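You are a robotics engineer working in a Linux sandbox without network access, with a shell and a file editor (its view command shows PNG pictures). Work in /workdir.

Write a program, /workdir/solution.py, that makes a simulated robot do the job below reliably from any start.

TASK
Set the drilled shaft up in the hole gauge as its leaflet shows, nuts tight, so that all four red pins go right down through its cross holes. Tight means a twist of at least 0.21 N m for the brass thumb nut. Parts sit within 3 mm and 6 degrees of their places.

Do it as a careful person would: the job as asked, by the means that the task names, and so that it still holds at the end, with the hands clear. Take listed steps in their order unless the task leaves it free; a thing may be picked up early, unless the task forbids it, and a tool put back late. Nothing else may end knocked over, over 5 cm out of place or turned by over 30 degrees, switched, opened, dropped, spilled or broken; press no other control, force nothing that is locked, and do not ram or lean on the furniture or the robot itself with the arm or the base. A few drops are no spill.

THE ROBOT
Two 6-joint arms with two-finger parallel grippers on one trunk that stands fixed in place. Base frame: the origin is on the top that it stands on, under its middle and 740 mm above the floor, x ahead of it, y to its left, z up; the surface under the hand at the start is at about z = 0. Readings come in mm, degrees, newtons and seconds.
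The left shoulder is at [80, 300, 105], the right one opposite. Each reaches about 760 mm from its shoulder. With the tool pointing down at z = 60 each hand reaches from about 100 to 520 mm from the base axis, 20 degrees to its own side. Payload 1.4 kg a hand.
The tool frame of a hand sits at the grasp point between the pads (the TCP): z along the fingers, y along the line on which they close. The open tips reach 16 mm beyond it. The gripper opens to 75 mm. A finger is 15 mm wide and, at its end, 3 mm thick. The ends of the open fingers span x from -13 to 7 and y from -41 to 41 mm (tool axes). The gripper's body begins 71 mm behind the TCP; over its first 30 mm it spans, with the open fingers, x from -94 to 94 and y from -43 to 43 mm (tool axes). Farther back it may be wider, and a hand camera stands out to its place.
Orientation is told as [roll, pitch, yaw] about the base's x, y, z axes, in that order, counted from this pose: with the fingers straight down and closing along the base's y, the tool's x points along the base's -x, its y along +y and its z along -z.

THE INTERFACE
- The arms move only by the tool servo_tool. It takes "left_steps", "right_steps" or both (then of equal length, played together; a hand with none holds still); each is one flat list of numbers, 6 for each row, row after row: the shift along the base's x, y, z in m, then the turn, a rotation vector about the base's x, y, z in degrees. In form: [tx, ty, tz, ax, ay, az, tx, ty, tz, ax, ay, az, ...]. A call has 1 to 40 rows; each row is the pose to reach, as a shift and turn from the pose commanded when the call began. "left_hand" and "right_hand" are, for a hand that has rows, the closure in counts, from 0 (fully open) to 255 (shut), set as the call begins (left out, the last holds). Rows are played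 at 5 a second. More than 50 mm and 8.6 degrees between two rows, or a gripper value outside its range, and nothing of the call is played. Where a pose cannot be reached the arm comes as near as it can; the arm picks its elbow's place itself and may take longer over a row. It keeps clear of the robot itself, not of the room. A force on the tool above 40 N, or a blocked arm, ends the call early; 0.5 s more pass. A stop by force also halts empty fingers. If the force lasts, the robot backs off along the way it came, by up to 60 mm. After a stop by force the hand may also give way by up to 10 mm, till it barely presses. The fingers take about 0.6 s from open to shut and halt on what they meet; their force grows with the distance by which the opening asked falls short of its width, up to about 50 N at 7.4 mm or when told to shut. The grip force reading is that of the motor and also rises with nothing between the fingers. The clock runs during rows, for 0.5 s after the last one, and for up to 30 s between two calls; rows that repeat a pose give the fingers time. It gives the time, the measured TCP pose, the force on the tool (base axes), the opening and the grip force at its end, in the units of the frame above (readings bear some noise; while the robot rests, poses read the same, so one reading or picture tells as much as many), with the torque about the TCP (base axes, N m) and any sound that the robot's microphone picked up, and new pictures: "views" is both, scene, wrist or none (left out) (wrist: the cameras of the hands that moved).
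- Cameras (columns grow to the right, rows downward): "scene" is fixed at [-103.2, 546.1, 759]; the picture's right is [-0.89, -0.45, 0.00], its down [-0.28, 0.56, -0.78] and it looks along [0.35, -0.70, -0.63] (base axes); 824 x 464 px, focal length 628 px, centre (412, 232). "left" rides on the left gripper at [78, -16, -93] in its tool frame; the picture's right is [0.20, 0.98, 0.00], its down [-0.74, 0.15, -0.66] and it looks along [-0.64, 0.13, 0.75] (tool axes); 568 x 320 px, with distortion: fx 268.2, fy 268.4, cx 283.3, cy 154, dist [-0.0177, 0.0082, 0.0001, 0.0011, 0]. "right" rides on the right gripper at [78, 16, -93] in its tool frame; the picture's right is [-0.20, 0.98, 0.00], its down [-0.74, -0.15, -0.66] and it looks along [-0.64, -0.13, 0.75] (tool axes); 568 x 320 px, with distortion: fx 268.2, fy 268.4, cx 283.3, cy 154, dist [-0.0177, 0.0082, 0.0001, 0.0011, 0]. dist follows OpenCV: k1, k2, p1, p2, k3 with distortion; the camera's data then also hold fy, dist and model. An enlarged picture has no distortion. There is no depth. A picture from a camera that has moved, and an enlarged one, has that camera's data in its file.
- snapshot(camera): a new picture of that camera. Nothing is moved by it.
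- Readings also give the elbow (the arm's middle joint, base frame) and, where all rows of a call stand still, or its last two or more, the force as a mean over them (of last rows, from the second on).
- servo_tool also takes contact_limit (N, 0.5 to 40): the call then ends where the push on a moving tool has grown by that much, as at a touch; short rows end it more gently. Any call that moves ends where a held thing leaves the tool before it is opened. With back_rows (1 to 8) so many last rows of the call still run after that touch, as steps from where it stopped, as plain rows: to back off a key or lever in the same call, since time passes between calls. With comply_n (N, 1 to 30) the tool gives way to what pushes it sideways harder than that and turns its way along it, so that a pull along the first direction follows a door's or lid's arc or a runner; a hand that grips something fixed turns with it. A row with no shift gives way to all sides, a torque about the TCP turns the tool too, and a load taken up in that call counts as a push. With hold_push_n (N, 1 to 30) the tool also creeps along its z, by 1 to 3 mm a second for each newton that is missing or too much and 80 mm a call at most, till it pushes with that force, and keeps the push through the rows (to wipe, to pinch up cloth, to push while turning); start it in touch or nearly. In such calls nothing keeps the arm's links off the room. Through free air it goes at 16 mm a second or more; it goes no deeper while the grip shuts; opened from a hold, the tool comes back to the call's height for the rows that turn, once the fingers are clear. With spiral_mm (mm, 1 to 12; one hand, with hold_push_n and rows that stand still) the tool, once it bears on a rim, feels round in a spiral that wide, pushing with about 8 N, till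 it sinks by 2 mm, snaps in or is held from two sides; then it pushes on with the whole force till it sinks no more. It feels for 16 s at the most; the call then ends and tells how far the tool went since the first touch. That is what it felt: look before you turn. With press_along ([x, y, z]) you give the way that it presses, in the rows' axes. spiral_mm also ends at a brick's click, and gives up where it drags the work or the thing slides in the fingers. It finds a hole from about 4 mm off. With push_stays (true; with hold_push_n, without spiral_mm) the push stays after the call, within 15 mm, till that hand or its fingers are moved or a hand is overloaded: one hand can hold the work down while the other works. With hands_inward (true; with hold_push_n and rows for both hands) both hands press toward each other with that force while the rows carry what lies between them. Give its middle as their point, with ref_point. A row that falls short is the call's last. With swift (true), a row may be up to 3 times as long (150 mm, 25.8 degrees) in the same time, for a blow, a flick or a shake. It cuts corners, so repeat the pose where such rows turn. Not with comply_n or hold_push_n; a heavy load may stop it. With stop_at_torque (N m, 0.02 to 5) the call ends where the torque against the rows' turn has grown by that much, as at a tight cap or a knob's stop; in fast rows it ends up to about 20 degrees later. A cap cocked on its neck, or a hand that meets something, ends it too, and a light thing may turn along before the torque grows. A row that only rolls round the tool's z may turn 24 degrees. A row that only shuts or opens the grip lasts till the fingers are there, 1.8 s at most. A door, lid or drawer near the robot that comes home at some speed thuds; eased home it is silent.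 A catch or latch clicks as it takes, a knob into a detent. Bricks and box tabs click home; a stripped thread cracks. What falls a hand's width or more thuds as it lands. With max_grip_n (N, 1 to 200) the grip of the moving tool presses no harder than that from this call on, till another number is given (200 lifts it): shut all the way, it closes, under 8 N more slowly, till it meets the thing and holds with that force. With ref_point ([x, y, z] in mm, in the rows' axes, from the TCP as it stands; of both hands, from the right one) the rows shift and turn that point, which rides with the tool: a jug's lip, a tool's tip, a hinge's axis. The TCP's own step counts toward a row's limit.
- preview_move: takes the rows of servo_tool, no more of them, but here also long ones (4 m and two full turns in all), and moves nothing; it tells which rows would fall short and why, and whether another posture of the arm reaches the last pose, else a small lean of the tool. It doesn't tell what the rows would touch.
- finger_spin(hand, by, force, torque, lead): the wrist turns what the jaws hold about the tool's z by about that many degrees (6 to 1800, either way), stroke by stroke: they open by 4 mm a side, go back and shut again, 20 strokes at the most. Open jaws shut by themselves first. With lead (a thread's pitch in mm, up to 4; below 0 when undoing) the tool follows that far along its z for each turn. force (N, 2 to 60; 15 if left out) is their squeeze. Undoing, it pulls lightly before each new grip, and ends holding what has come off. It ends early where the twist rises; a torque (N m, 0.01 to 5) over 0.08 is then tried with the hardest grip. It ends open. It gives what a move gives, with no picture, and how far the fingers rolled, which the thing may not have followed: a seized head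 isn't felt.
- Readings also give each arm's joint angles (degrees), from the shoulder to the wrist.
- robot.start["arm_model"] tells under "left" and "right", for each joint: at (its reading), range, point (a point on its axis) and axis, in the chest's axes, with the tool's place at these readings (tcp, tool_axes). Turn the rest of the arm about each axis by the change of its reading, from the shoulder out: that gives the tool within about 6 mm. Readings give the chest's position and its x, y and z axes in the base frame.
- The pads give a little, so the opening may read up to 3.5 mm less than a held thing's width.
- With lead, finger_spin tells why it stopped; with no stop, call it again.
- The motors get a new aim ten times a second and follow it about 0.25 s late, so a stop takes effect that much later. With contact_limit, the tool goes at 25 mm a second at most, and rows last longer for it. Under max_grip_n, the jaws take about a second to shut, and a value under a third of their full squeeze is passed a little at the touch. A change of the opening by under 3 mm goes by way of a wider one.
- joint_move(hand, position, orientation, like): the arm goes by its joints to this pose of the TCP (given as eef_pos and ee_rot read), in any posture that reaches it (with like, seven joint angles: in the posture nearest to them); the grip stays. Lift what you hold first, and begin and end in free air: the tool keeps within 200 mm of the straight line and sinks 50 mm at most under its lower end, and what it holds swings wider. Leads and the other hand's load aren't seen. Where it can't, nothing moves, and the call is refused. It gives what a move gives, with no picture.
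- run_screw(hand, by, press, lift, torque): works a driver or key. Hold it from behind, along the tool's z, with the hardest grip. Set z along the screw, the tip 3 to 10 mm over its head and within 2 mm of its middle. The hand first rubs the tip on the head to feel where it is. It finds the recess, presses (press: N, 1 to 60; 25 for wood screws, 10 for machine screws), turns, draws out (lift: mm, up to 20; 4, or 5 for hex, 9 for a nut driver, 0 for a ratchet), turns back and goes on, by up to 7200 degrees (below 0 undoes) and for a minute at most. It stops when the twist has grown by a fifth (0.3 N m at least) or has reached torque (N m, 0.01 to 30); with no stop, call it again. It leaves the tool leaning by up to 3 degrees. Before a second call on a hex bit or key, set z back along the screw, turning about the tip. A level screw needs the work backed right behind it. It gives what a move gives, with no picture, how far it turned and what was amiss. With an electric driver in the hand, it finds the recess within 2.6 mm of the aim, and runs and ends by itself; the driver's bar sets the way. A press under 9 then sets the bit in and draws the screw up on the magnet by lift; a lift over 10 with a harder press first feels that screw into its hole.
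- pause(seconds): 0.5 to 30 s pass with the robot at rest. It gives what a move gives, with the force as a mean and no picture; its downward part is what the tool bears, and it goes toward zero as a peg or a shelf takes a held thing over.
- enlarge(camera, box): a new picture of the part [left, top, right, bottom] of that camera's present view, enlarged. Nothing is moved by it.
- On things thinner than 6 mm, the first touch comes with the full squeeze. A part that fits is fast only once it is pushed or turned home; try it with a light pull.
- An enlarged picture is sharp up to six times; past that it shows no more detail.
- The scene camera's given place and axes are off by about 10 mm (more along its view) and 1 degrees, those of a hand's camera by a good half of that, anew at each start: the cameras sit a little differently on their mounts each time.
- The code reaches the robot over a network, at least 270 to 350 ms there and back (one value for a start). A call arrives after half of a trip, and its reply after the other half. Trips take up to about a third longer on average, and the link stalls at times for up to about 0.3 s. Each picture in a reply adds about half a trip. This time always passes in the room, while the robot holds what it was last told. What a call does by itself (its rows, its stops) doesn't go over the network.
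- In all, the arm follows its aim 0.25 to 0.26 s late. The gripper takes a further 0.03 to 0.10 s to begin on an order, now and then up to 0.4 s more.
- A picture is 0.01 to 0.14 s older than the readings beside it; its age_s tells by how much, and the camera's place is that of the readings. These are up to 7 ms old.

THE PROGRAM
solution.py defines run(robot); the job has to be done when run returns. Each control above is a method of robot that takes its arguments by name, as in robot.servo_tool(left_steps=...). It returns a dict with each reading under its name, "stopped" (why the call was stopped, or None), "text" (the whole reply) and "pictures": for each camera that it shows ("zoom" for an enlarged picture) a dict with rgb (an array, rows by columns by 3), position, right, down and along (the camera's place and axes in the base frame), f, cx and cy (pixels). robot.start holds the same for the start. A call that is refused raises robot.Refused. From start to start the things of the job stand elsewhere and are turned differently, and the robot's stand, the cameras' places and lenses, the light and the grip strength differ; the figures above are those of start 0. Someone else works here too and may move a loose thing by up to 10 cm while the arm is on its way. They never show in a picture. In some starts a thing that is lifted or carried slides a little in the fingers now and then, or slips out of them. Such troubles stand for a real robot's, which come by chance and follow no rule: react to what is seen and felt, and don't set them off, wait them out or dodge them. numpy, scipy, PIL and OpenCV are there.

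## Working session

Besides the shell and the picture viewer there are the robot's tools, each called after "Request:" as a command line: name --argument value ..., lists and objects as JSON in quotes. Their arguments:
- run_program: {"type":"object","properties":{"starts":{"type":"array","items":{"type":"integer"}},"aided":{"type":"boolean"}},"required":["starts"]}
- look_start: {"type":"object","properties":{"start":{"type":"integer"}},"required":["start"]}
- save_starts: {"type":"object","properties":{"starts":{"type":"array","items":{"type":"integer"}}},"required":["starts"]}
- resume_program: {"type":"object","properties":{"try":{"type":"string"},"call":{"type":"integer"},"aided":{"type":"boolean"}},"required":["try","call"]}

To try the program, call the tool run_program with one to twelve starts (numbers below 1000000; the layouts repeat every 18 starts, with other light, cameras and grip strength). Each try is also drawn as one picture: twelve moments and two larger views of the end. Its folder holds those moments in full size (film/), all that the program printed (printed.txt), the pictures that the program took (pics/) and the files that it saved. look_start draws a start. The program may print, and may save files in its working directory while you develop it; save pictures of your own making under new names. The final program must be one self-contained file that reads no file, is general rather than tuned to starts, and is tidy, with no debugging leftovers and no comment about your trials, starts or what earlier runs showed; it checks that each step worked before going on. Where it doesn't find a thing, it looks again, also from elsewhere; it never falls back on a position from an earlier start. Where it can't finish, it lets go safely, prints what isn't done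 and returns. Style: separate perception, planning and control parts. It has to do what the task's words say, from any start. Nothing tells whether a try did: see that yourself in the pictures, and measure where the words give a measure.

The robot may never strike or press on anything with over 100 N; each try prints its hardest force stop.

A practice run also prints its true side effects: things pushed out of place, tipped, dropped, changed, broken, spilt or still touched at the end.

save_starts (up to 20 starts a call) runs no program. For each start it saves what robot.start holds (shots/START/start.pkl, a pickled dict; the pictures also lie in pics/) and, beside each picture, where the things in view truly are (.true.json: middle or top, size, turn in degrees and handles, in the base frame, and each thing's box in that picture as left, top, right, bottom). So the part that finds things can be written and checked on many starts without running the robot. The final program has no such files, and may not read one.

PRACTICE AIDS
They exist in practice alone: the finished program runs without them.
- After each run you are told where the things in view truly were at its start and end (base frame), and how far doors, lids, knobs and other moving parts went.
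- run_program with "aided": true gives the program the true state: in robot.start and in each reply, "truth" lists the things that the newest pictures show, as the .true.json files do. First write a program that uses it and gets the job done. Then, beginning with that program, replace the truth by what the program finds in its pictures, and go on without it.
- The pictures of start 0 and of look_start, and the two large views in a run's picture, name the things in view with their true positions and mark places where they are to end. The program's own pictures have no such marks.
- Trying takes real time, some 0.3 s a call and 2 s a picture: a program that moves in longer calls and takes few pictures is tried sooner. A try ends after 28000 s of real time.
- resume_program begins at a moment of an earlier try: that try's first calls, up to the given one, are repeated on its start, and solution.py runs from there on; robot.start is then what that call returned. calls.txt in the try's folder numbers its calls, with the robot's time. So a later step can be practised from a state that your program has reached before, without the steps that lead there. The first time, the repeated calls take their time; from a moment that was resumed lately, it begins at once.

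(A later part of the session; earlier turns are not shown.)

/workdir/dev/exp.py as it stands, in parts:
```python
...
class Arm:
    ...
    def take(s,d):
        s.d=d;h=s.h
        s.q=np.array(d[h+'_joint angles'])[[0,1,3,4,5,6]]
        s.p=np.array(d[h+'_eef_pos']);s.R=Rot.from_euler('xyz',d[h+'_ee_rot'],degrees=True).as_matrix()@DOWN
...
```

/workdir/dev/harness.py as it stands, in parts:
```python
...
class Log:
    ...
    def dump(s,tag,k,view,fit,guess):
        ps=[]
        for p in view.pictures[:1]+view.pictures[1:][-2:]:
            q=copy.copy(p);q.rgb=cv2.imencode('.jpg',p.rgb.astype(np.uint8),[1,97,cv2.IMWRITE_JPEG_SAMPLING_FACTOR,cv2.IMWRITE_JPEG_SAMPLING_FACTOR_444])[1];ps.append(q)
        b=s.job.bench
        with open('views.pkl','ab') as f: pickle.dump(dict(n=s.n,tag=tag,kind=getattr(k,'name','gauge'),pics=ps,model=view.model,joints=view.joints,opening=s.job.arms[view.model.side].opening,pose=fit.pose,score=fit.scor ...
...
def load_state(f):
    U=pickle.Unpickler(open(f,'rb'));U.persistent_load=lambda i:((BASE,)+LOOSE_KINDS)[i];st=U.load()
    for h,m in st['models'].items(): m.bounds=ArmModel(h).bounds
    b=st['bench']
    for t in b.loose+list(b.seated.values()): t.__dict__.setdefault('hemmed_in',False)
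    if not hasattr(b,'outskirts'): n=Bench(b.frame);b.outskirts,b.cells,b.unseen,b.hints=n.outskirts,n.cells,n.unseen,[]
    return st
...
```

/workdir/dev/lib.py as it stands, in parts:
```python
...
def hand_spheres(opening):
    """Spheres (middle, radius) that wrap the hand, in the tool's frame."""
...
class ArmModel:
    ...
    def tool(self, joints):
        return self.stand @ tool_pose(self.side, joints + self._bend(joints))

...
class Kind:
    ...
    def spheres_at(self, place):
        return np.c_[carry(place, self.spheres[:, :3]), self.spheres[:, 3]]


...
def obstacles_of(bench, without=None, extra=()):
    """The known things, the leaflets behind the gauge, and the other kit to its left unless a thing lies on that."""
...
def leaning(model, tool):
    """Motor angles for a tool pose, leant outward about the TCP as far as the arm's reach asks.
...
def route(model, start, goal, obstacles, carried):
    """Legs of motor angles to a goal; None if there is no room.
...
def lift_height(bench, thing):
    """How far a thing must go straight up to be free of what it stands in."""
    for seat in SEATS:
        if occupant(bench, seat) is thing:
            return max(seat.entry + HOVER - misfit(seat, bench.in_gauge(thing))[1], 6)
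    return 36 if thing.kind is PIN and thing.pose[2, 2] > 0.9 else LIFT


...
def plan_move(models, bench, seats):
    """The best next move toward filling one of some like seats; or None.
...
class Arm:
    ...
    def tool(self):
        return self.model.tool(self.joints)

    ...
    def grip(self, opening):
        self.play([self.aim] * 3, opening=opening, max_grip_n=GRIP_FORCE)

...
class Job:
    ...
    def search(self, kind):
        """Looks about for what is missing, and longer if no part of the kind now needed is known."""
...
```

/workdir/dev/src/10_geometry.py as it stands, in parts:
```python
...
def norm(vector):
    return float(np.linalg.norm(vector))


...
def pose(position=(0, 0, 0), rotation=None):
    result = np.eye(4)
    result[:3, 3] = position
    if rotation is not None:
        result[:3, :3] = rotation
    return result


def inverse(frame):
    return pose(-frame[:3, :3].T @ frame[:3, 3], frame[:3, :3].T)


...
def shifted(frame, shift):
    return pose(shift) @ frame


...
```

Request:
run_program --starts '[78,102,103,104,105,106,107,108,109,110,111,112]'

```text
start 78: the program ran to its end; ended at 1637 s after 574 calls; force stops 0; side effects: none; picture: runs/033_start78/film.png
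truly, at the start (base frame, mm): vee block middle [397.0, -338.0, 15.0], turned -69.0 degrees; vee block middle [242.0, -255.0, 15.0], turned -19.0 degrees; drilled shaft middle [415.0, 55.0, 21.0], turned -88.0 degrees; gauge bar middle [420.0, -175.0, 6.0], turned -90.0 degrees; check pin middle [127.0, 123.0, 7.0], turned -32.0 degrees; check pin middle [289.0, 118.0, 30.0], turned 90.0 degrees; check pin middle [341.0, 88.0, 7.0], turned -78.0 degrees; brass thumb nut middle [368.0, -131.0, 8.0], turned 124.0 degrees; brass thumb nut middle [357.0, -231.0, 8.0], turned 162.0 degrees; long pillar middle [381.0, 256.0, 52.0], turned 90.0 degrees; roller shaft middle [381.0, 368.0, 75.0], turned 90.0 degrees; toothed pulley middle [321.0, 368.0, 15.0], turned 90.0 degrees; kitting board middle [291.0, 312.0, 17.0], turned -90.0 degrees; feed roller middle [261.0, 312.0, 19.0], turned 90.0 degrees; short sleeve middle [261.0, 368.0, 23.0], turned 90.0 degrees; pin holder middle [311.0, 140.0, 18.0], turned -90.0 degrees
truly, at the end (base frame, mm): vee block middle [286.0, 1.0, 33.0], turned -90.0 degrees; vee block middle [286.0, -121.0, 33.0], turned 90.0 degrees; gauge bar middle [286.0, -60.0, 59.0], turned -90.0 degrees; check pin middle [286.0, -73.0, 60.0], turned 81.0 degrees; check pin middle [287.0, -46.0, 60.0], turned 63.0 degrees; check pin middle [287.0, -20.0, 60.0], turned 36.0 degrees; check pin middle [287.0, -98.0, 60.0], turned 97.0 degrees; brass thumb nut middle [286.0, -161.0, 73.0], turned 136.0 degrees; brass thumb nut middle [286.0, 41.0, 73.0], turned -163.0 degrees; short sleeve middle [261.0, 368.0, 23.0], turned 90.0 degrees; toothed pulley middle [321.0, 368.0, 15.0], turned 90.0 degrees; feed roller middle [261.0, 312.0, 19.0],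 turned 90.0 degrees; kitting board middle [291.0, 312.0, 17.0], turned -90.0 degrees; feed roller middle [201.0, 312.0, 19.0], turned 90.0 degrees; long pillar middle [382.0, 256.0, 52.0], turned 90.0 degrees; feed roller leaflet middle [570.0, 510.0, 133.0], turned -90.0 degrees
Trying again: the right arm was stopped in row 11 (right hand): the held thing left the tool; the commanded pose is now the measured one
The shaft is set up, with all four pins down.
seated 10 clock 1637.3

start 102: the program ran to its end; ended at 1366 s after 525 calls; force stops 0; side effects: none; picture: runs/033_start102/film.png
truly, at the start (base frame, mm): vee block middle [189.0, -52.0, 15.0], turned -35.0 degrees; drilled shaft middle [427.0, 120.0, 21.0], turned -91.0 degrees; gauge bar middle [421.0, -112.0, 6.0], turned -88.0 degrees; check pin middle [161.0, 227.0, 7.0], turned -25.0 degrees; check pin middle [352.0, 238.0, 30.0], turned 90.0 degrees; check pin middle [307.0, 194.0, 30.0], turned 90.0 degrees; check pin middle [359.0, 156.0, 7.0], turned -87.0 degrees; brass thumb nut middle [350.0, -234.0, 8.0], turned 46.0 degrees; brass thumb nut middle [335.0, -170.0, 8.0], turned -95.0 degrees; long pillar middle [382.0, 306.0, 52.0], turned 90.0 degrees; thumb nut middle [322.0, 306.0, 16.0], turned 90.0 degrees; roller shaft middle [382.0, 418.0, 75.0], turned 90.0 degrees; pin holder middle [330.0, 216.0, 18.0], turned -90.0 degrees; kitting board middle [292.0, 362.0, 17.0], turned -90.0 degrees; toothed pulley middle [322.0, 418.0, 15.0], turned 90.0 degrees; feed roller middle [262.0, 362.0, 19.0], turned 90.0 degrees
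truly, at the end (base frame, mm): vee block middle [286.0, -71.0, 33.0], turned -90.0 degrees; vee block middle [286.0, 51.0, 33.0], turned 90.0 degrees; drilled shaft middle [286.0, -10.0, 44.0], turned -90.0 degrees; gauge bar middle [286.0, -10.0, 59.0], turned -90.0 degrees; check pin middle [286.0, 3.0, 60.0], turned 15.0 degrees; check pin middle [286.0, -22.0, 60.0], turned 14.0 degrees; check pin middle [286.0, 30.0, 60.0], turned 0.0 degrees; check pin middle [286.0, -49.0, 60.0], turned 63.0 degrees; brass thumb nut middle [286.0, 91.0, 73.0], turned 84.0 degrees; brass thumb nut middle [286.0, -111.0, 73.0], turned -16.0 degrees; roller shaft middle [382.0, 418.0, 75.0], turned 90.0 degrees; short sleeve middle [262.0, 418.0, 23.0], turned 90.0 degrees; toothed pulley middle [322.0, 418.0, 15.0], turned 90.0 degrees; feed roller middle [262.0, 362.0, 19.0], turned 90.0 degrees; kitting board middle [292.0, 362.0, 17.0], turned -90.0 degrees; feed unit base middle [262.0, 560.0, 63.0], turned -90.0 degrees
The shaft is set up, with all four pins down.
seated 10 clock 1365.7

start 103: the program ran to its end; ended at 5824 s after 2699 calls; force stops 0; side effects: none; picture: runs/033_start103/film.png
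truly, at the start (base frame, mm): vee block middle [95.0, -25.0, 15.0], turned 60.0 degrees; vee block middle [157.0, -149.0, 15.0], turned -89.0 degrees; drilled shaft middle [432.0, 100.0, 21.0], turned -95.0 degrees; gauge bar middle [424.0, -193.0, 6.0], turned -93.0 degrees; check pin middle [224.0, 113.0, 7.0], turned -86.0 degrees; check pin middle [355.0, 192.0, 30.0], turned 96.0 degrees; brass thumb nut middle [254.0, -249.0, 8.0], turned -116.0 degrees; brass thumb nut middle [325.0, -288.0, 8.0], turned 12.0 degrees; long pillar middle [382.0, 256.0, 52.0], turned 90.0 degrees; roller shaft middle [382.0, 368.0, 75.0], turned 90.0 degrees; thumb nut middle [322.0, 256.0, 16.0], turned 90.0 degrees; toothed pulley middle [322.0, 368.0, 15.0], turned 90.0 degrees; kitting board middle [292.0, 312.0, 17.0], turned -90.0 degrees; feed roller middle [262.0, 312.0, 19.0], turned 90.0 degrees; pin holder middle [335.0, 168.0, 18.0], turned -84.0 degrees; short sleeve middle [262.0, 368.0, 23.0], turned 90.0 degrees
truly, at the end (base frame, mm): vee block middle [287.0, 1.0, 33.0], turned 90.0 degrees; vee block middle [287.0, -121.0, 33.0], turned -90.0 degrees; gauge bar middle [286.0, -60.0, 59.0], turned -90.0 degrees; check pin middle [224.0, 113.0, 7.0], turned -86.0 degrees; check pin middle [355.0, 192.0, 30.0], turned 96.0 degrees; check pin middle [316.0, 144.0, 30.0], turned 96.0 degrees; check pin middle [359.0, 148.0, 30.0], turned 96.0 degrees; brass thumb nut middle [286.0, -161.0, 73.0], turned -79.0 degrees; brass thumb nut middle [692.0, -952.0, 15.0], turned -90.0 degrees; feed unit base middle [261.0, 510.0, 63.0], turned -90.0 degrees; roller shaft middle [382.0, 368.0, 75.0], turned 90.0 degrees; short sleeve middle [262.0, 368.0, 23.0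], turned 90.0 degrees; toothed pulley middle [322.0, 368.0, 15.0], turned 90.0 degrees; bronze bush middle [202.0, 368.0, 17.0], turned 90.0 degrees; top plate middle [381.0, 510.0, 5.0], turned -90.0 degrees; feed roller middle [262.0, 312.0, 19.0], turned 90.0 degrees
Trying again: the right arm was stopped in row 36 (right hand): the held thing left the tool; the commanded pose is now the measured one
Trying again: the right arm was stopped in row 10 (right hand): the held thing left the tool; the commanded pose is now the measured one
Stopping: no thumb nut was found
Not done: thumb nut 2, pin 1, pin 2, pin 3, pin 4
seated 5 clock 5823.6

start 104: the program ran to its end; ended at 1396 s after 508 calls; force stops 0; side effects: none; picture: runs/033_start104/film.png
truly, at the start (base frame, mm): vee block middle [223.0, -275.0, 15.0], turned -134.0 degrees; vee block middle [288.0, -250.0, 15.0], turned 134.0 degrees; drilled shaft middle [427.0, 65.0, 21.0], turned -90.0 degrees; gauge bar middle [426.0, -209.0, 6.0], turned -92.0 degrees; check pin middle [154.0, 176.0, 7.0], turned -142.0 degrees; check pin middle [317.0, 134.0, 30.0], turned 97.0 degrees; check pin middle [360.0, 118.0, 30.0], turned -61.0 degrees; brass thumb nut middle [368.0, -256.0, 8.0], turned -61.0 degrees; brass thumb nut middle [337.0, -345.0, 8.0], turned 13.0 degrees; long pillar middle [382.0, 256.0, 52.0], turned 90.0 degrees; roller shaft middle [382.0, 368.0, 75.0], turned 90.0 degrees; toothed pulley middle [322.0, 368.0, 15.0], turned 90.0 degrees; kitting board middle [292.0, 312.0, 17.0], turned -90.0 degrees; feed roller middle [262.0, 312.0, 19.0], turned 90.0 degrees; pin holder middle [337.0, 158.0, 18.0], turned -83.0 degrees; short sleeve middle [262.0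, 368.0, 23.0], turned 90.0 degrees
truly, at the end (base frame, mm): vee block middle [286.0, -121.0, 33.0], turned -90.0 degrees; vee block middle [286.0, 1.0, 33.0], turned -90.0 degrees; gauge bar middle [286.0, -60.0, 59.0], turned -90.0 degrees; check pin middle [287.0, -73.0, 60.0], turned 109.0 degrees; check pin middle [286.0, -21.0, 60.0], turned 25.0 degrees; check pin middle [286.0, -47.0, 60.0], turned 126.0 degrees; check pin middle [286.0, -99.0, 60.0], turned -121.0 degrees; brass thumb nut middle [286.0, -161.0, 73.0], turned -19.0 degrees; brass thumb nut middle [286.0, 41.0, 73.0], turned 73.0 degrees; roller shaft middle [382.0, 368.0, 75.0], turned 90.0 degrees; short sleeve middle [262.0, 368.0, 23.0], turned 90.0 degrees; feed unit base middle [261.0, 510.0, 63.0], turned -90.0 degrees; toothed pulley middle [322.0, 368.0, 15.0], turned 90.0 degrees; bronze bush middle [202.0, 368.0, 17.0], turned 90.0 degrees; feed roller middle [262.0, 312.0, 19.0], turned 90.0 degrees; top plate middle [381.0, 510.0, 5.0], turned -90.0 degrees
The shaft is set up, with all four pins down.
seated 10 clock 1395.4

start 105: the program ran to its end; ended at 1498 s after 527 calls; force stops 0; side effects: none; picture: runs/033_start105/film.png
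truly, at the start (base frame, mm): vee block middle [176.0, -199.0, 15.0], turned 68.0 degrees; vee block middle [271.0, -298.0, 15.0], turned -167.0 degrees; drilled shaft middle [428.0, 50.0, 21.0], turned -88.0 degrees; gauge bar middle [446.0, -302.0, 6.0], turned 96.0 degrees; check pin middle [191.0, 206.0, 7.0], turned -87.0 degrees; check pin middle [362.0, 152.0, 30.0], turned 90.0 degrees; check pin middle [318.0, 108.0, 30.0], turned 90.0 degrees; check pin middle [362.0, 108.0, 30.0], turned 90.0 degrees; brass thumb nut middle [436.0, -150.0, 8.0], turned 85.0 degrees; brass thumb nut middle [327.0, -279.0, 8.0], turned -68.0 degrees; long pillar middle [382.0, 256.0, 52.0], turned 90.0 degrees; roller shaft middle [382.0, 368.0, 75.0], turned 90.0 degrees; thumb nut middle [322.0, 256.0, 16.0], turned 90.0 degrees; toothed pulley middle [322.0, 368.0, 15.0], turned 90.0 degrees; kitting board middle [292.0, 312.0, 17.0], turned -90.0 degrees; feed roller middle [262.0, 312.0, 19.0], turned 90.0 degrees
truly, at the end (base frame, mm): vee block middle [286.0, -121.0, 33.0], turned 90.0 degrees; vee block middle [286.0, 1.0, 33.0], turned -90.0 degrees; gauge bar middle [286.0, -60.0, 59.0], turned -90.0 degrees; check pin middle [286.0, -73.0, 60.0], turned 96.0 degrees; check pin middle [286.0, -98.0, 60.0], turned 6.0 degrees; check pin middle [287.0, -46.0, 60.0], turned 51.0 degrees; check pin middle [287.0, -21.0, 60.0], turned 36.0 degrees; brass thumb nut middle [286.0, -161.0, 73.0], turned 41.0 degrees; brass thumb nut middle [286.0, 41.0, 73.0], turned -20.0 degrees; roller shaft middle [382.0, 368.0, 75.0], turned 90.0 degrees; short sleeve middle [262.0, 368.0, 23.0], turned 90.0 degrees; feed unit base middle [261.0, 510.0, 63.0], turned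 -90.0 degrees; toothed pulley middle [322.0, 368.0, 15.0], turned 90.0 degrees; bronze bush middle [202.0, 368.0, 17.0], turned 90.0 degrees; feed roller middle [262.0, 312.0, 19.0], turned 90.0 degrees; top plate middle [381.0, 510.0, 5.0], turned -90.0 degrees
The shaft is set up, with all four pins down.
seated 10 clock 1497.7

start 106: the program ran to its end; ended at 1507 s after 546 calls; force stops 0; side effects: none; picture: runs/033_start106/film.png
truly, at the start (base frame, mm): vee block middle [126.0, -492.0, 15.0], turned 1.0 degrees; vee block middle [261.0, -485.0, 15.0], turned -51.0 degrees; drilled shaft middle [427.0, -135.0, 21.0], turned -90.0 degrees; gauge bar middle [414.0, -389.0, 6.0], turned -94.0 degrees; check pin middle [149.0, -4.0, 7.0], turned 162.0 degrees; check pin middle [292.0, 3.0, 30.0], turned -14.0 degrees; check pin middle [103.0, -169.0, 7.0], turned -123.0 degrees; brass thumb nut middle [319.0, -424.0, 8.0], turned 101.0 degrees; brass thumb nut middle [336.0, -487.0, 8.0], turned -2.0 degrees; top plate middle [382.0, 310.0, 5.0], turned -90.0 degrees; roller shaft middle [382.0, 168.0, 75.0], turned 90.0 degrees; hole gauge base middle [286.0, -260.0, 39.0], turned -90.0 degrees; roller shaft middle [382.0, 452.0, 75.0], turned 90.0 degrees; feed roller leaflet middle [570.0, 310.0, 133.0], turned -90.0 degrees; feed unit base middle [261.0, 310.0, 63.0], turned -90.0 degrees; single shaft rest middle [426.0, -135.0, 12.0], turned -90.0 degrees
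truly, at the end (base frame, mm): vee block middle [287.0, -199.0, 33.0], turned 90.0 degrees; vee block middle [287.0, -321.0, 33.0], turned -90.0 degrees; drilled shaft middle [287.0, -260.0, 44.0], turned -90.0 degrees; gauge bar middle [286.0, -260.0, 59.0], turned 90.0 degrees; check pin middle [286.0, -247.0, 60.0], turned 72.0 degrees; check pin middle [286.0, -273.0, 60.0], turned 99.0 degrees; check pin middle [286.0, -299.0, 60.0], turned 34.0 degrees; check pin middle [286.0, -221.0, 60.0], turned 93.0 degrees; brass thumb nut middle [286.0, -159.0, 73.0], turned 169.0 degrees; brass thumb nut middle [286.0, -361.0, 73.0], turned -72.0 degrees; feed unit base middle [261.0, 310.0, 63.0], turned -90.0 degrees; top plate middle [382.0, 310.0, 5.0], turned -90.0 degrees; hole gauge base middle [286.0, -260.0, 39.0], turned -90.0 degrees; feed roller leaflet middle [570.0, 310.0, 133.0], turned -90.0 degrees; kitting board middle [292.0, 112.0, 17.0], turned -90.0 degrees; feed roller middle [202.0, 112.0, 19.0], turned 90.0 degrees
The shaft is set up, with all four pins down.
seated 10 clock 1506.9

start 107: the program ran to its end; ended at 1585 s after 560 calls; force stops 0; side effects: none; picture: runs/033_start107/film.png
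truly, at the start (base frame, mm): vee block middle [177.0, 35.0, 15.0], turned -80.0 degrees; vee block middle [212.0, -288.0, 15.0], turned 24.0 degrees; drilled shaft middle [410.0, 111.0, 21.0], turned -91.0 degrees; gauge bar middle [407.0, -158.0, 6.0], turned 87.0 degrees; check pin middle [178.0, 150.0, 7.0], turned -144.0 degrees; check pin middle [364.0, 208.0, 29.0], turned -156.0 degrees; check pin middle [174.0, 84.0, 7.0], turned 55.0 degrees; brass thumb nut middle [187.0, -204.0, 8.0], turned 44.0 degrees; brass thumb nut middle [356.0, -253.0, 8.0], turned 88.0 degrees; long pillar middle [381.0, 256.0, 52.0], turned 90.0 degrees; roller shaft middle [381.0, 368.0, 75.0], turned 90.0 degrees; thumb nut middle [321.0, 256.0, 16.0], turned 90.0 degrees; toothed pulley middle [321.0, 368.0, 15.0], turned 90.0 degrees; kitting board middle [291.0, 312.0, 17.0], turned -90.0 degrees; feed roller middle [261.0, 312.0, 19.0], turned 90.0 degrees; pin holder middle [326.0, 173.0, 18.0], turned -79.0 degrees
truly, at the end (base frame, mm): vee block middle [287.0, 1.0, 33.0], turned -90.0 degrees; vee block middle [287.0, -121.0, 33.0], turned 90.0 degrees; gauge bar middle [287.0, -60.0, 59.0], turned 90.0 degrees; check pin middle [287.0, -99.0, 60.0], turned 113.0 degrees; check pin middle [287.0, -21.0, 60.0], turned 24.0 degrees; check pin middle [287.0, -72.0, 60.0], turned 96.0 degrees; check pin middle [286.0, -46.0, 60.0], turned 27.0 degrees; brass thumb nut middle [287.0, -161.0, 73.0], turned -1.0 degrees; feed unit base middle [261.0, 510.0, 63.0], turned -90.0 degrees; roller shaft middle [381.0, 368.0, 75.0], turned 90.0 degrees; short sleeve middle [261.0, 368.0, 23.0], turned 90.0 degrees; toothed pulley middle [321.0, 368.0, 15.0], turned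 90.0 degrees; top plate middle [381.0, 510.0, 5.0], turned -90.0 degrees; feed roller middle [261.0, 312.0, 19.0], turned 90.0 degrees; kitting board middle [291.0, 312.0, 17.0], turned -90.0 degrees; feed roller middle [201.0, 312.0, 19.0], turned 90.0 degrees
The shaft is set up, with all four pins down.
seated 10 clock 1585.0

start 108: the program ran to its end; ended at 1463 s after 545 calls; force stops 0; side effects: none; picture: runs/033_start108/film.png
truly, at the start (base frame, mm): vee block middle [157.0, -589.0, 15.0], turned -4.0 degrees; vee block middle [190.0, -242.0, 15.0], turned -93.0 degrees; drilled shaft middle [424.0, -240.0, 21.0], turned -82.0 degrees; gauge bar middle [404.0, -483.0, 6.0], turned -99.0 degrees; check pin middle [372.0, -155.0, 7.0], turned 88.0 degrees; brass thumb nut middle [296.0, -565.0, 8.0], turned 57.0 degrees; brass thumb nut middle [350.0, -641.0, 8.0], turned 47.0 degrees; roller shaft middle [382.0, 352.0, 75.0], turned 90.0 degrees; single shaft rest middle [424.0, -240.0, 12.0], turned -82.0 degrees; toothed pulley middle [322.0, 352.0, 15.0], turned 90.0 degrees; top plate middle [382.0, 210.0, 5.0], turned -90.0 degrees; hole gauge base middle [287.0, -360.0, 39.0], turned -90.0 degrees; short sleeve middle [262.0, 352.0, 23.0], turned 90.0 degrees; long pillar middle [382.0, 464.0, 52.0], turned 90.0 degrees; hole gauge leaflet middle [572.0, -368.0, 133.0], turned -91.0 degrees; kitting board middle [292.0, 408.0, 17.0], turned -90.0 degrees
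truly, at the end (base frame, mm): vee block middle [287.0, -421.0, 33.0], turned -90.0 degrees; vee block middle [287.0, -299.0, 33.0], turned -90.0 degrees; drilled shaft middle [287.0, -360.0, 44.0], turned 90.0 degrees; gauge bar middle [287.0, -360.0, 59.0], turned -90.0 degrees; check pin middle [286.0, -399.0, 60.0], turned 109.0 degrees; check pin middle [287.0, -321.0, 60.0], turned 67.0 degrees; check pin middle [286.0, -373.0, 60.0], turned -25.0 degrees; check pin middle [287.0, -347.0, 60.0], turned 173.0 degrees; brass thumb nut middle [287.0, -259.0, 73.0], turned 141.0 degrees; brass thumb nut middle [287.0, -461.0, 73.0], turned -90.0 degrees; feed roller middle [262.0, 408.0, 19.0], turned 90.0 degrees; thumb nut middle [322.0, 464.0, 16.0], turned 90.0 degrees; long pillar middle [382.0, 464.0, 52.0], turned 90.0 degrees; kitting board middle [292.0, 408.0, 17.0], turned -90.0 degrees; bronze bush middle [202.0, 464.0, 17.0], turned 90.0 degrees; feed roller middle [202.0, 408.0, 19.0], turned 90.0 degrees
The shaft is set up, with all four pins down.
seated 10 clock 1462.5

start 109: the program ran to its end; ended at 1540 s after 548 calls; force stops 0; side effects: none; picture: runs/033_start109/film.png
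truly, at the start (base frame, mm): vee block middle [245.0, -375.0, 15.0], turned 54.0 degrees; vee block middle [161.0, -71.0, 15.0], turned 151.0 degrees; drilled shaft middle [421.0, 4.0, 21.0], turned -111.0 degrees; gauge bar middle [411.0, -346.0, 6.0], turned -107.0 degrees; check pin middle [168.0, 79.0, 7.0], turned -93.0 degrees; check pin middle [336.0, 107.0, 30.0], turned 95.0 degrees; check pin middle [173.0, 30.0, 7.0], turned 37.0 degrees; check pin middle [339.0, 63.0, 30.0], turned 95.0 degrees; brass thumb nut middle [286.0, -317.0, 8.0], turned -164.0 degrees; brass thumb nut middle [182.0, -400.0, 8.0], turned -101.0 degrees; roller shaft middle [382.0, 318.0, 75.0], turned 90.0 degrees; long pillar middle [382.0, 206.0, 52.0], turned 90.0 degrees; toothed pulley middle [322.0, 318.0, 15.0], turned 90.0 degrees; thumb nut middle [322.0, 206.0, 16.0], turned 90.0 degrees; kitting board middle [292.0, 262.0, 17.0], turned -90.0 degrees; short sleeve middle [262.0, 318.0, 23.0], turned 90.0 degrees
truly, at the end (base frame, mm): vee block middle [287.0, -49.0, 33.0], turned 90.0 degrees; drilled shaft middle [287.0, -110.0, 44.0], turned -90.0 degrees; gauge bar middle [286.0, -110.0, 59.0], turned -90.0 degrees; check pin middle [287.0, -123.0, 60.0], turned 85.0 degrees; check pin middle [287.0, -71.0, 60.0], turned 168.0 degrees; check pin middle [287.0, -97.0, 60.0], turned -124.0 degrees; brass thumb nut middle [286.0, -211.0, 73.0], turned -103.0 degrees; brass thumb nut middle [286.0, -9.0, 73.0], turned -52.0 degrees; feed unit base middle [261.0, 460.0, 63.0], turned -90.0 degrees; roller shaft middle [382.0, 318.0, 75.0], turned 90.0 degrees; short sleeve middle [262.0, 318.0, 23.0], turned 90.0 degrees; top plate middle [381.0, 460.0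, 5.0], turned -90.0 degrees; toothed pulley middle [322.0, 318.0, 15.0], turned 90.0 degrees; bronze bush middle [202.0, 318.0, 17.0], turned 90.0 degrees; roller shaft middle [382.0, 602.0, 75.0], turned 90.0 degrees; short sleeve middle [262.0, 602.0, 23.0], turned 90.0 degrees
Trying again: the fingers do not get round the shaft
The shaft is set up, with all four pins down.
seated 10 clock 1540.0

start 110: the program ran to its end; ended at 1702 s after 626 calls; force stops 0; side effects: none; picture: runs/033_start110/film.png
truly, at the start (base frame, mm): vee block middle [167.0, 57.0, 15.0], turned 70.0 degrees; vee block middle [193.0, -267.0, 15.0], turned 148.0 degrees; drilled shaft middle [433.0, 120.0, 21.0], turned -74.0 degrees; gauge bar middle [444.0, -255.0, 6.0], turned 96.0 degrees; check pin middle [256.0, 187.0, 7.0], turned 150.0 degrees; check pin middle [345.0, 204.0, 7.0], turned 113.0 degrees; check pin middle [205.0, 108.0, 7.0], turned 117.0 degrees; check pin middle [318.0, 90.0, 7.0], turned -80.0 degrees; brass thumb nut middle [345.0, -281.0, 8.0], turned 72.0 degrees; brass thumb nut middle [372.0, -189.0, 8.0], turned 44.0 degrees; long pillar middle [382.0, 256.0, 52.0], turned 90.0 degrees; roller shaft middle [382.0, 368.0, 75.0], turned 90.0 degrees; thumb nut middle [322.0, 256.0, 16.0], turned 90.0 degrees; toothed pulley middle [322.0, 368.0, 15.0], turned 90.0 degrees; kitting board middle [292.0, 312.0, 17.0], turned -90.0 degrees; feed roller middle [262.0, 312.0, 19.0], turned 90.0 degrees
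truly, at the end (base frame, mm): vee block middle [287.0, 1.0, 33.0], turned 90.0 degrees; vee block middle [287.0, -121.0, 33.0], turned -90.0 degrees; gauge bar middle [287.0, -60.0, 59.0], turned 90.0 degrees; check pin middle [287.0, -73.0, 60.0], turned 118.0 degrees; check pin middle [287.0, -21.0, 60.0], turned 57.0 degrees; check pin middle [287.0, -47.0, 60.0], turned 104.0 degrees; check pin middle [287.0, -99.0, 60.0], turned 159.0 degrees; brass thumb nut middle [286.0, 41.0, 73.0], turned 122.0 degrees; brass thumb nut middle [286.0, -161.0, 73.0], turned 76.0 degrees; roller shaft middle [382.0, 368.0, 75.0], turned 90.0 degrees; feed unit base middle [261.0, 510.0, 63.0], turned -90.0 degrees; short sleeve middle [262.0, 368.0, 23.0], turned 90.0 degrees; toothed pulley middle [322.0, 368.0, 15.0], turned 90.0 degrees; bronze bush middle [202.0, 368.0, 17.0], turned 90.0 degrees; top plate middle [381.0, 510.0, 5.0], turned -90.0 degrees; feed roller middle [262.0, 312.0, 19.0], turned 90.0 degrees
The shaft is set up, with all four pins down.
seated 10 clock 1701.7

start 111: the program ran to its end; ended at 1525 s after 552 calls; force stops 0; side effects: none; picture: runs/033_start111/film.png
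truly, at the start (base frame, mm): vee block middle [158.0, 1.0, 15.0], turned 166.0 degrees; vee block middle [416.0, -62.0, 15.0], turned -116.0 degrees; drilled shaft middle [417.0, 65.0, 21.0], turned -88.0 degrees; gauge bar middle [430.0, -260.0, 6.0], turned -89.0 degrees; check pin middle [169.0, 188.0, 7.0], turned 109.0 degrees; check pin middle [351.0, 185.0, 30.0], turned 77.0 degrees; check pin middle [134.0, 98.0, 7.0], turned -144.0 degrees; check pin middle [322.0, 125.0, 30.0], turned -90.0 degrees; brass thumb nut middle [291.0, -263.0, 8.0], turned -119.0 degrees; brass thumb nut middle [233.0, -336.0, 8.0], turned 22.0 degrees; long pillar middle [382.0, 256.0, 52.0], turned 90.0 degrees; roller shaft middle [382.0, 368.0, 75.0], turned 90.0 degrees; thumb nut middle [322.0, 256.0, 16.0], turned 90.0 degrees; toothed pulley middle [322.0, 368.0, 15.0], turned 90.0 degrees; kitting board middle [292.0, 312.0, 17.0], turned -90.0 degrees; feed roller middle [262.0, 312.0, 19.0], turned 90.0 degrees
truly, at the end (base frame, mm): vee block middle [287.0, -121.0, 33.0], turned 90.0 degrees; vee block middle [286.0, 1.0, 33.0], turned -90.0 degrees; gauge bar middle [287.0, -60.0, 59.0], turned -90.0 degrees; check pin middle [287.0, -21.0, 60.0], turned 101.0 degrees; check pin middle [287.0, -73.0, 60.0], turned 158.0 degrees; check pin middle [287.0, -99.0, 60.0], turned 86.0 degrees; check pin middle [287.0, -47.0, 60.0], turned -68.0 degrees; brass thumb nut middle [287.0, -161.0, 73.0], turned -86.0 degrees; brass thumb nut middle [286.0, 41.0, 73.0], turned 116.0 degrees; roller shaft middle [382.0, 368.0, 75.0], turned 90.0 degrees; short sleeve middle [262.0, 368.0, 23.0], turned 90.0 degrees; feed unit base middle [261.0, 510.0, 63.0], turned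 -90.0 degrees; toothed pulley middle [322.0, 368.0, 15.0], turned 90.0 degrees; bronze bush middle [202.0, 368.0, 17.0], turned 90.0 degrees; feed roller middle [262.0, 312.0, 19.0], turned 90.0 degrees; top plate middle [381.0, 510.0, 5.0], turned -90.0 degrees
The shaft is set up, with all four pins down.
seated 10 clock 1524.7

start 112: the program ran to its end; ended at 1396 s after 525 calls; force stops 0; side effects: none; picture: runs/033_start112/film.png
truly, at the start (base frame, mm): vee block middle [372.0, -48.0, 15.0], turned 106.0 degrees; vee block middle [239.0, -249.0, 15.0], turned -15.0 degrees; drilled shaft middle [427.0, 65.0, 21.0], turned -90.0 degrees; gauge bar middle [427.0, -190.0, 6.0], turned -90.0 degrees; check pin middle [117.0, 136.0, 7.0], turned -96.0 degrees; check pin middle [369.0, 157.0, 30.0], turned 81.0 degrees; check pin middle [319.0, 120.0, 30.0], turned 81.0 degrees; check pin middle [363.0, 114.0, 30.0], turned 81.0 degrees; brass thumb nut middle [348.0, -259.0, 8.0], turned 134.0 degrees; brass thumb nut middle [284.0, -318.0, 8.0], turned -166.0 degrees; long pillar middle [382.0, 256.0, 52.0], turned 90.0 degrees; roller shaft middle [382.0, 368.0, 75.0], turned 90.0 degrees; thumb nut middle [322.0, 256.0, 16.0], turned 90.0 degrees; toothed pulley middle [322.0, 368.0, 15.0], turned 90.0 degrees; kitting board middle [292.0, 312.0, 17.0], turned -90.0 degrees; feed roller middle [262.0, 312.0, 19.0], turned 90.0 degrees
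truly, at the end (base frame, mm): vee block middle [286.0, 1.0, 33.0], turned 90.0 degrees; vee block middle [286.0, -121.0, 33.0], turned 90.0 degrees; gauge bar middle [286.0, -60.0, 59.0], turned -90.0 degrees; check pin middle [286.0, -22.0, 60.0], turned 103.0 degrees; check pin middle [286.0, -73.0, 60.0], turned -100.0 degrees; check pin middle [286.0, -47.0, 60.0], turned 22.0 degrees; check pin middle [286.0, -99.0, 60.0], turned 77.0 degrees; brass thumb nut middle [286.0, 41.0, 73.0], turned 179.0 degrees; brass thumb nut middle [286.0, -161.0, 73.0], turned -116.0 degrees; feed unit base middle [261.0, 510.0, 63.0], turned -90.0 degrees; roller shaft middle [382.0, 368.0, 75.0], turned 90.0 degrees; short sleeve middle [262.0, 368.0, 23.0], turned 90.0 degrees; toothed pulley middle [322.0, 368.0, 15.0], turned 90.0 degrees; bronze bush middle [202.0, 368.0, 17.0], turned 90.0 degrees; top plate middle [381.0, 510.0, 5.0], turned -90.0 degrees; feed roller middle [262.0, 312.0, 19.0], turned 90.0 degrees
The shaft is set up, with all four pins down.
seated 10 clock 1395.8
```

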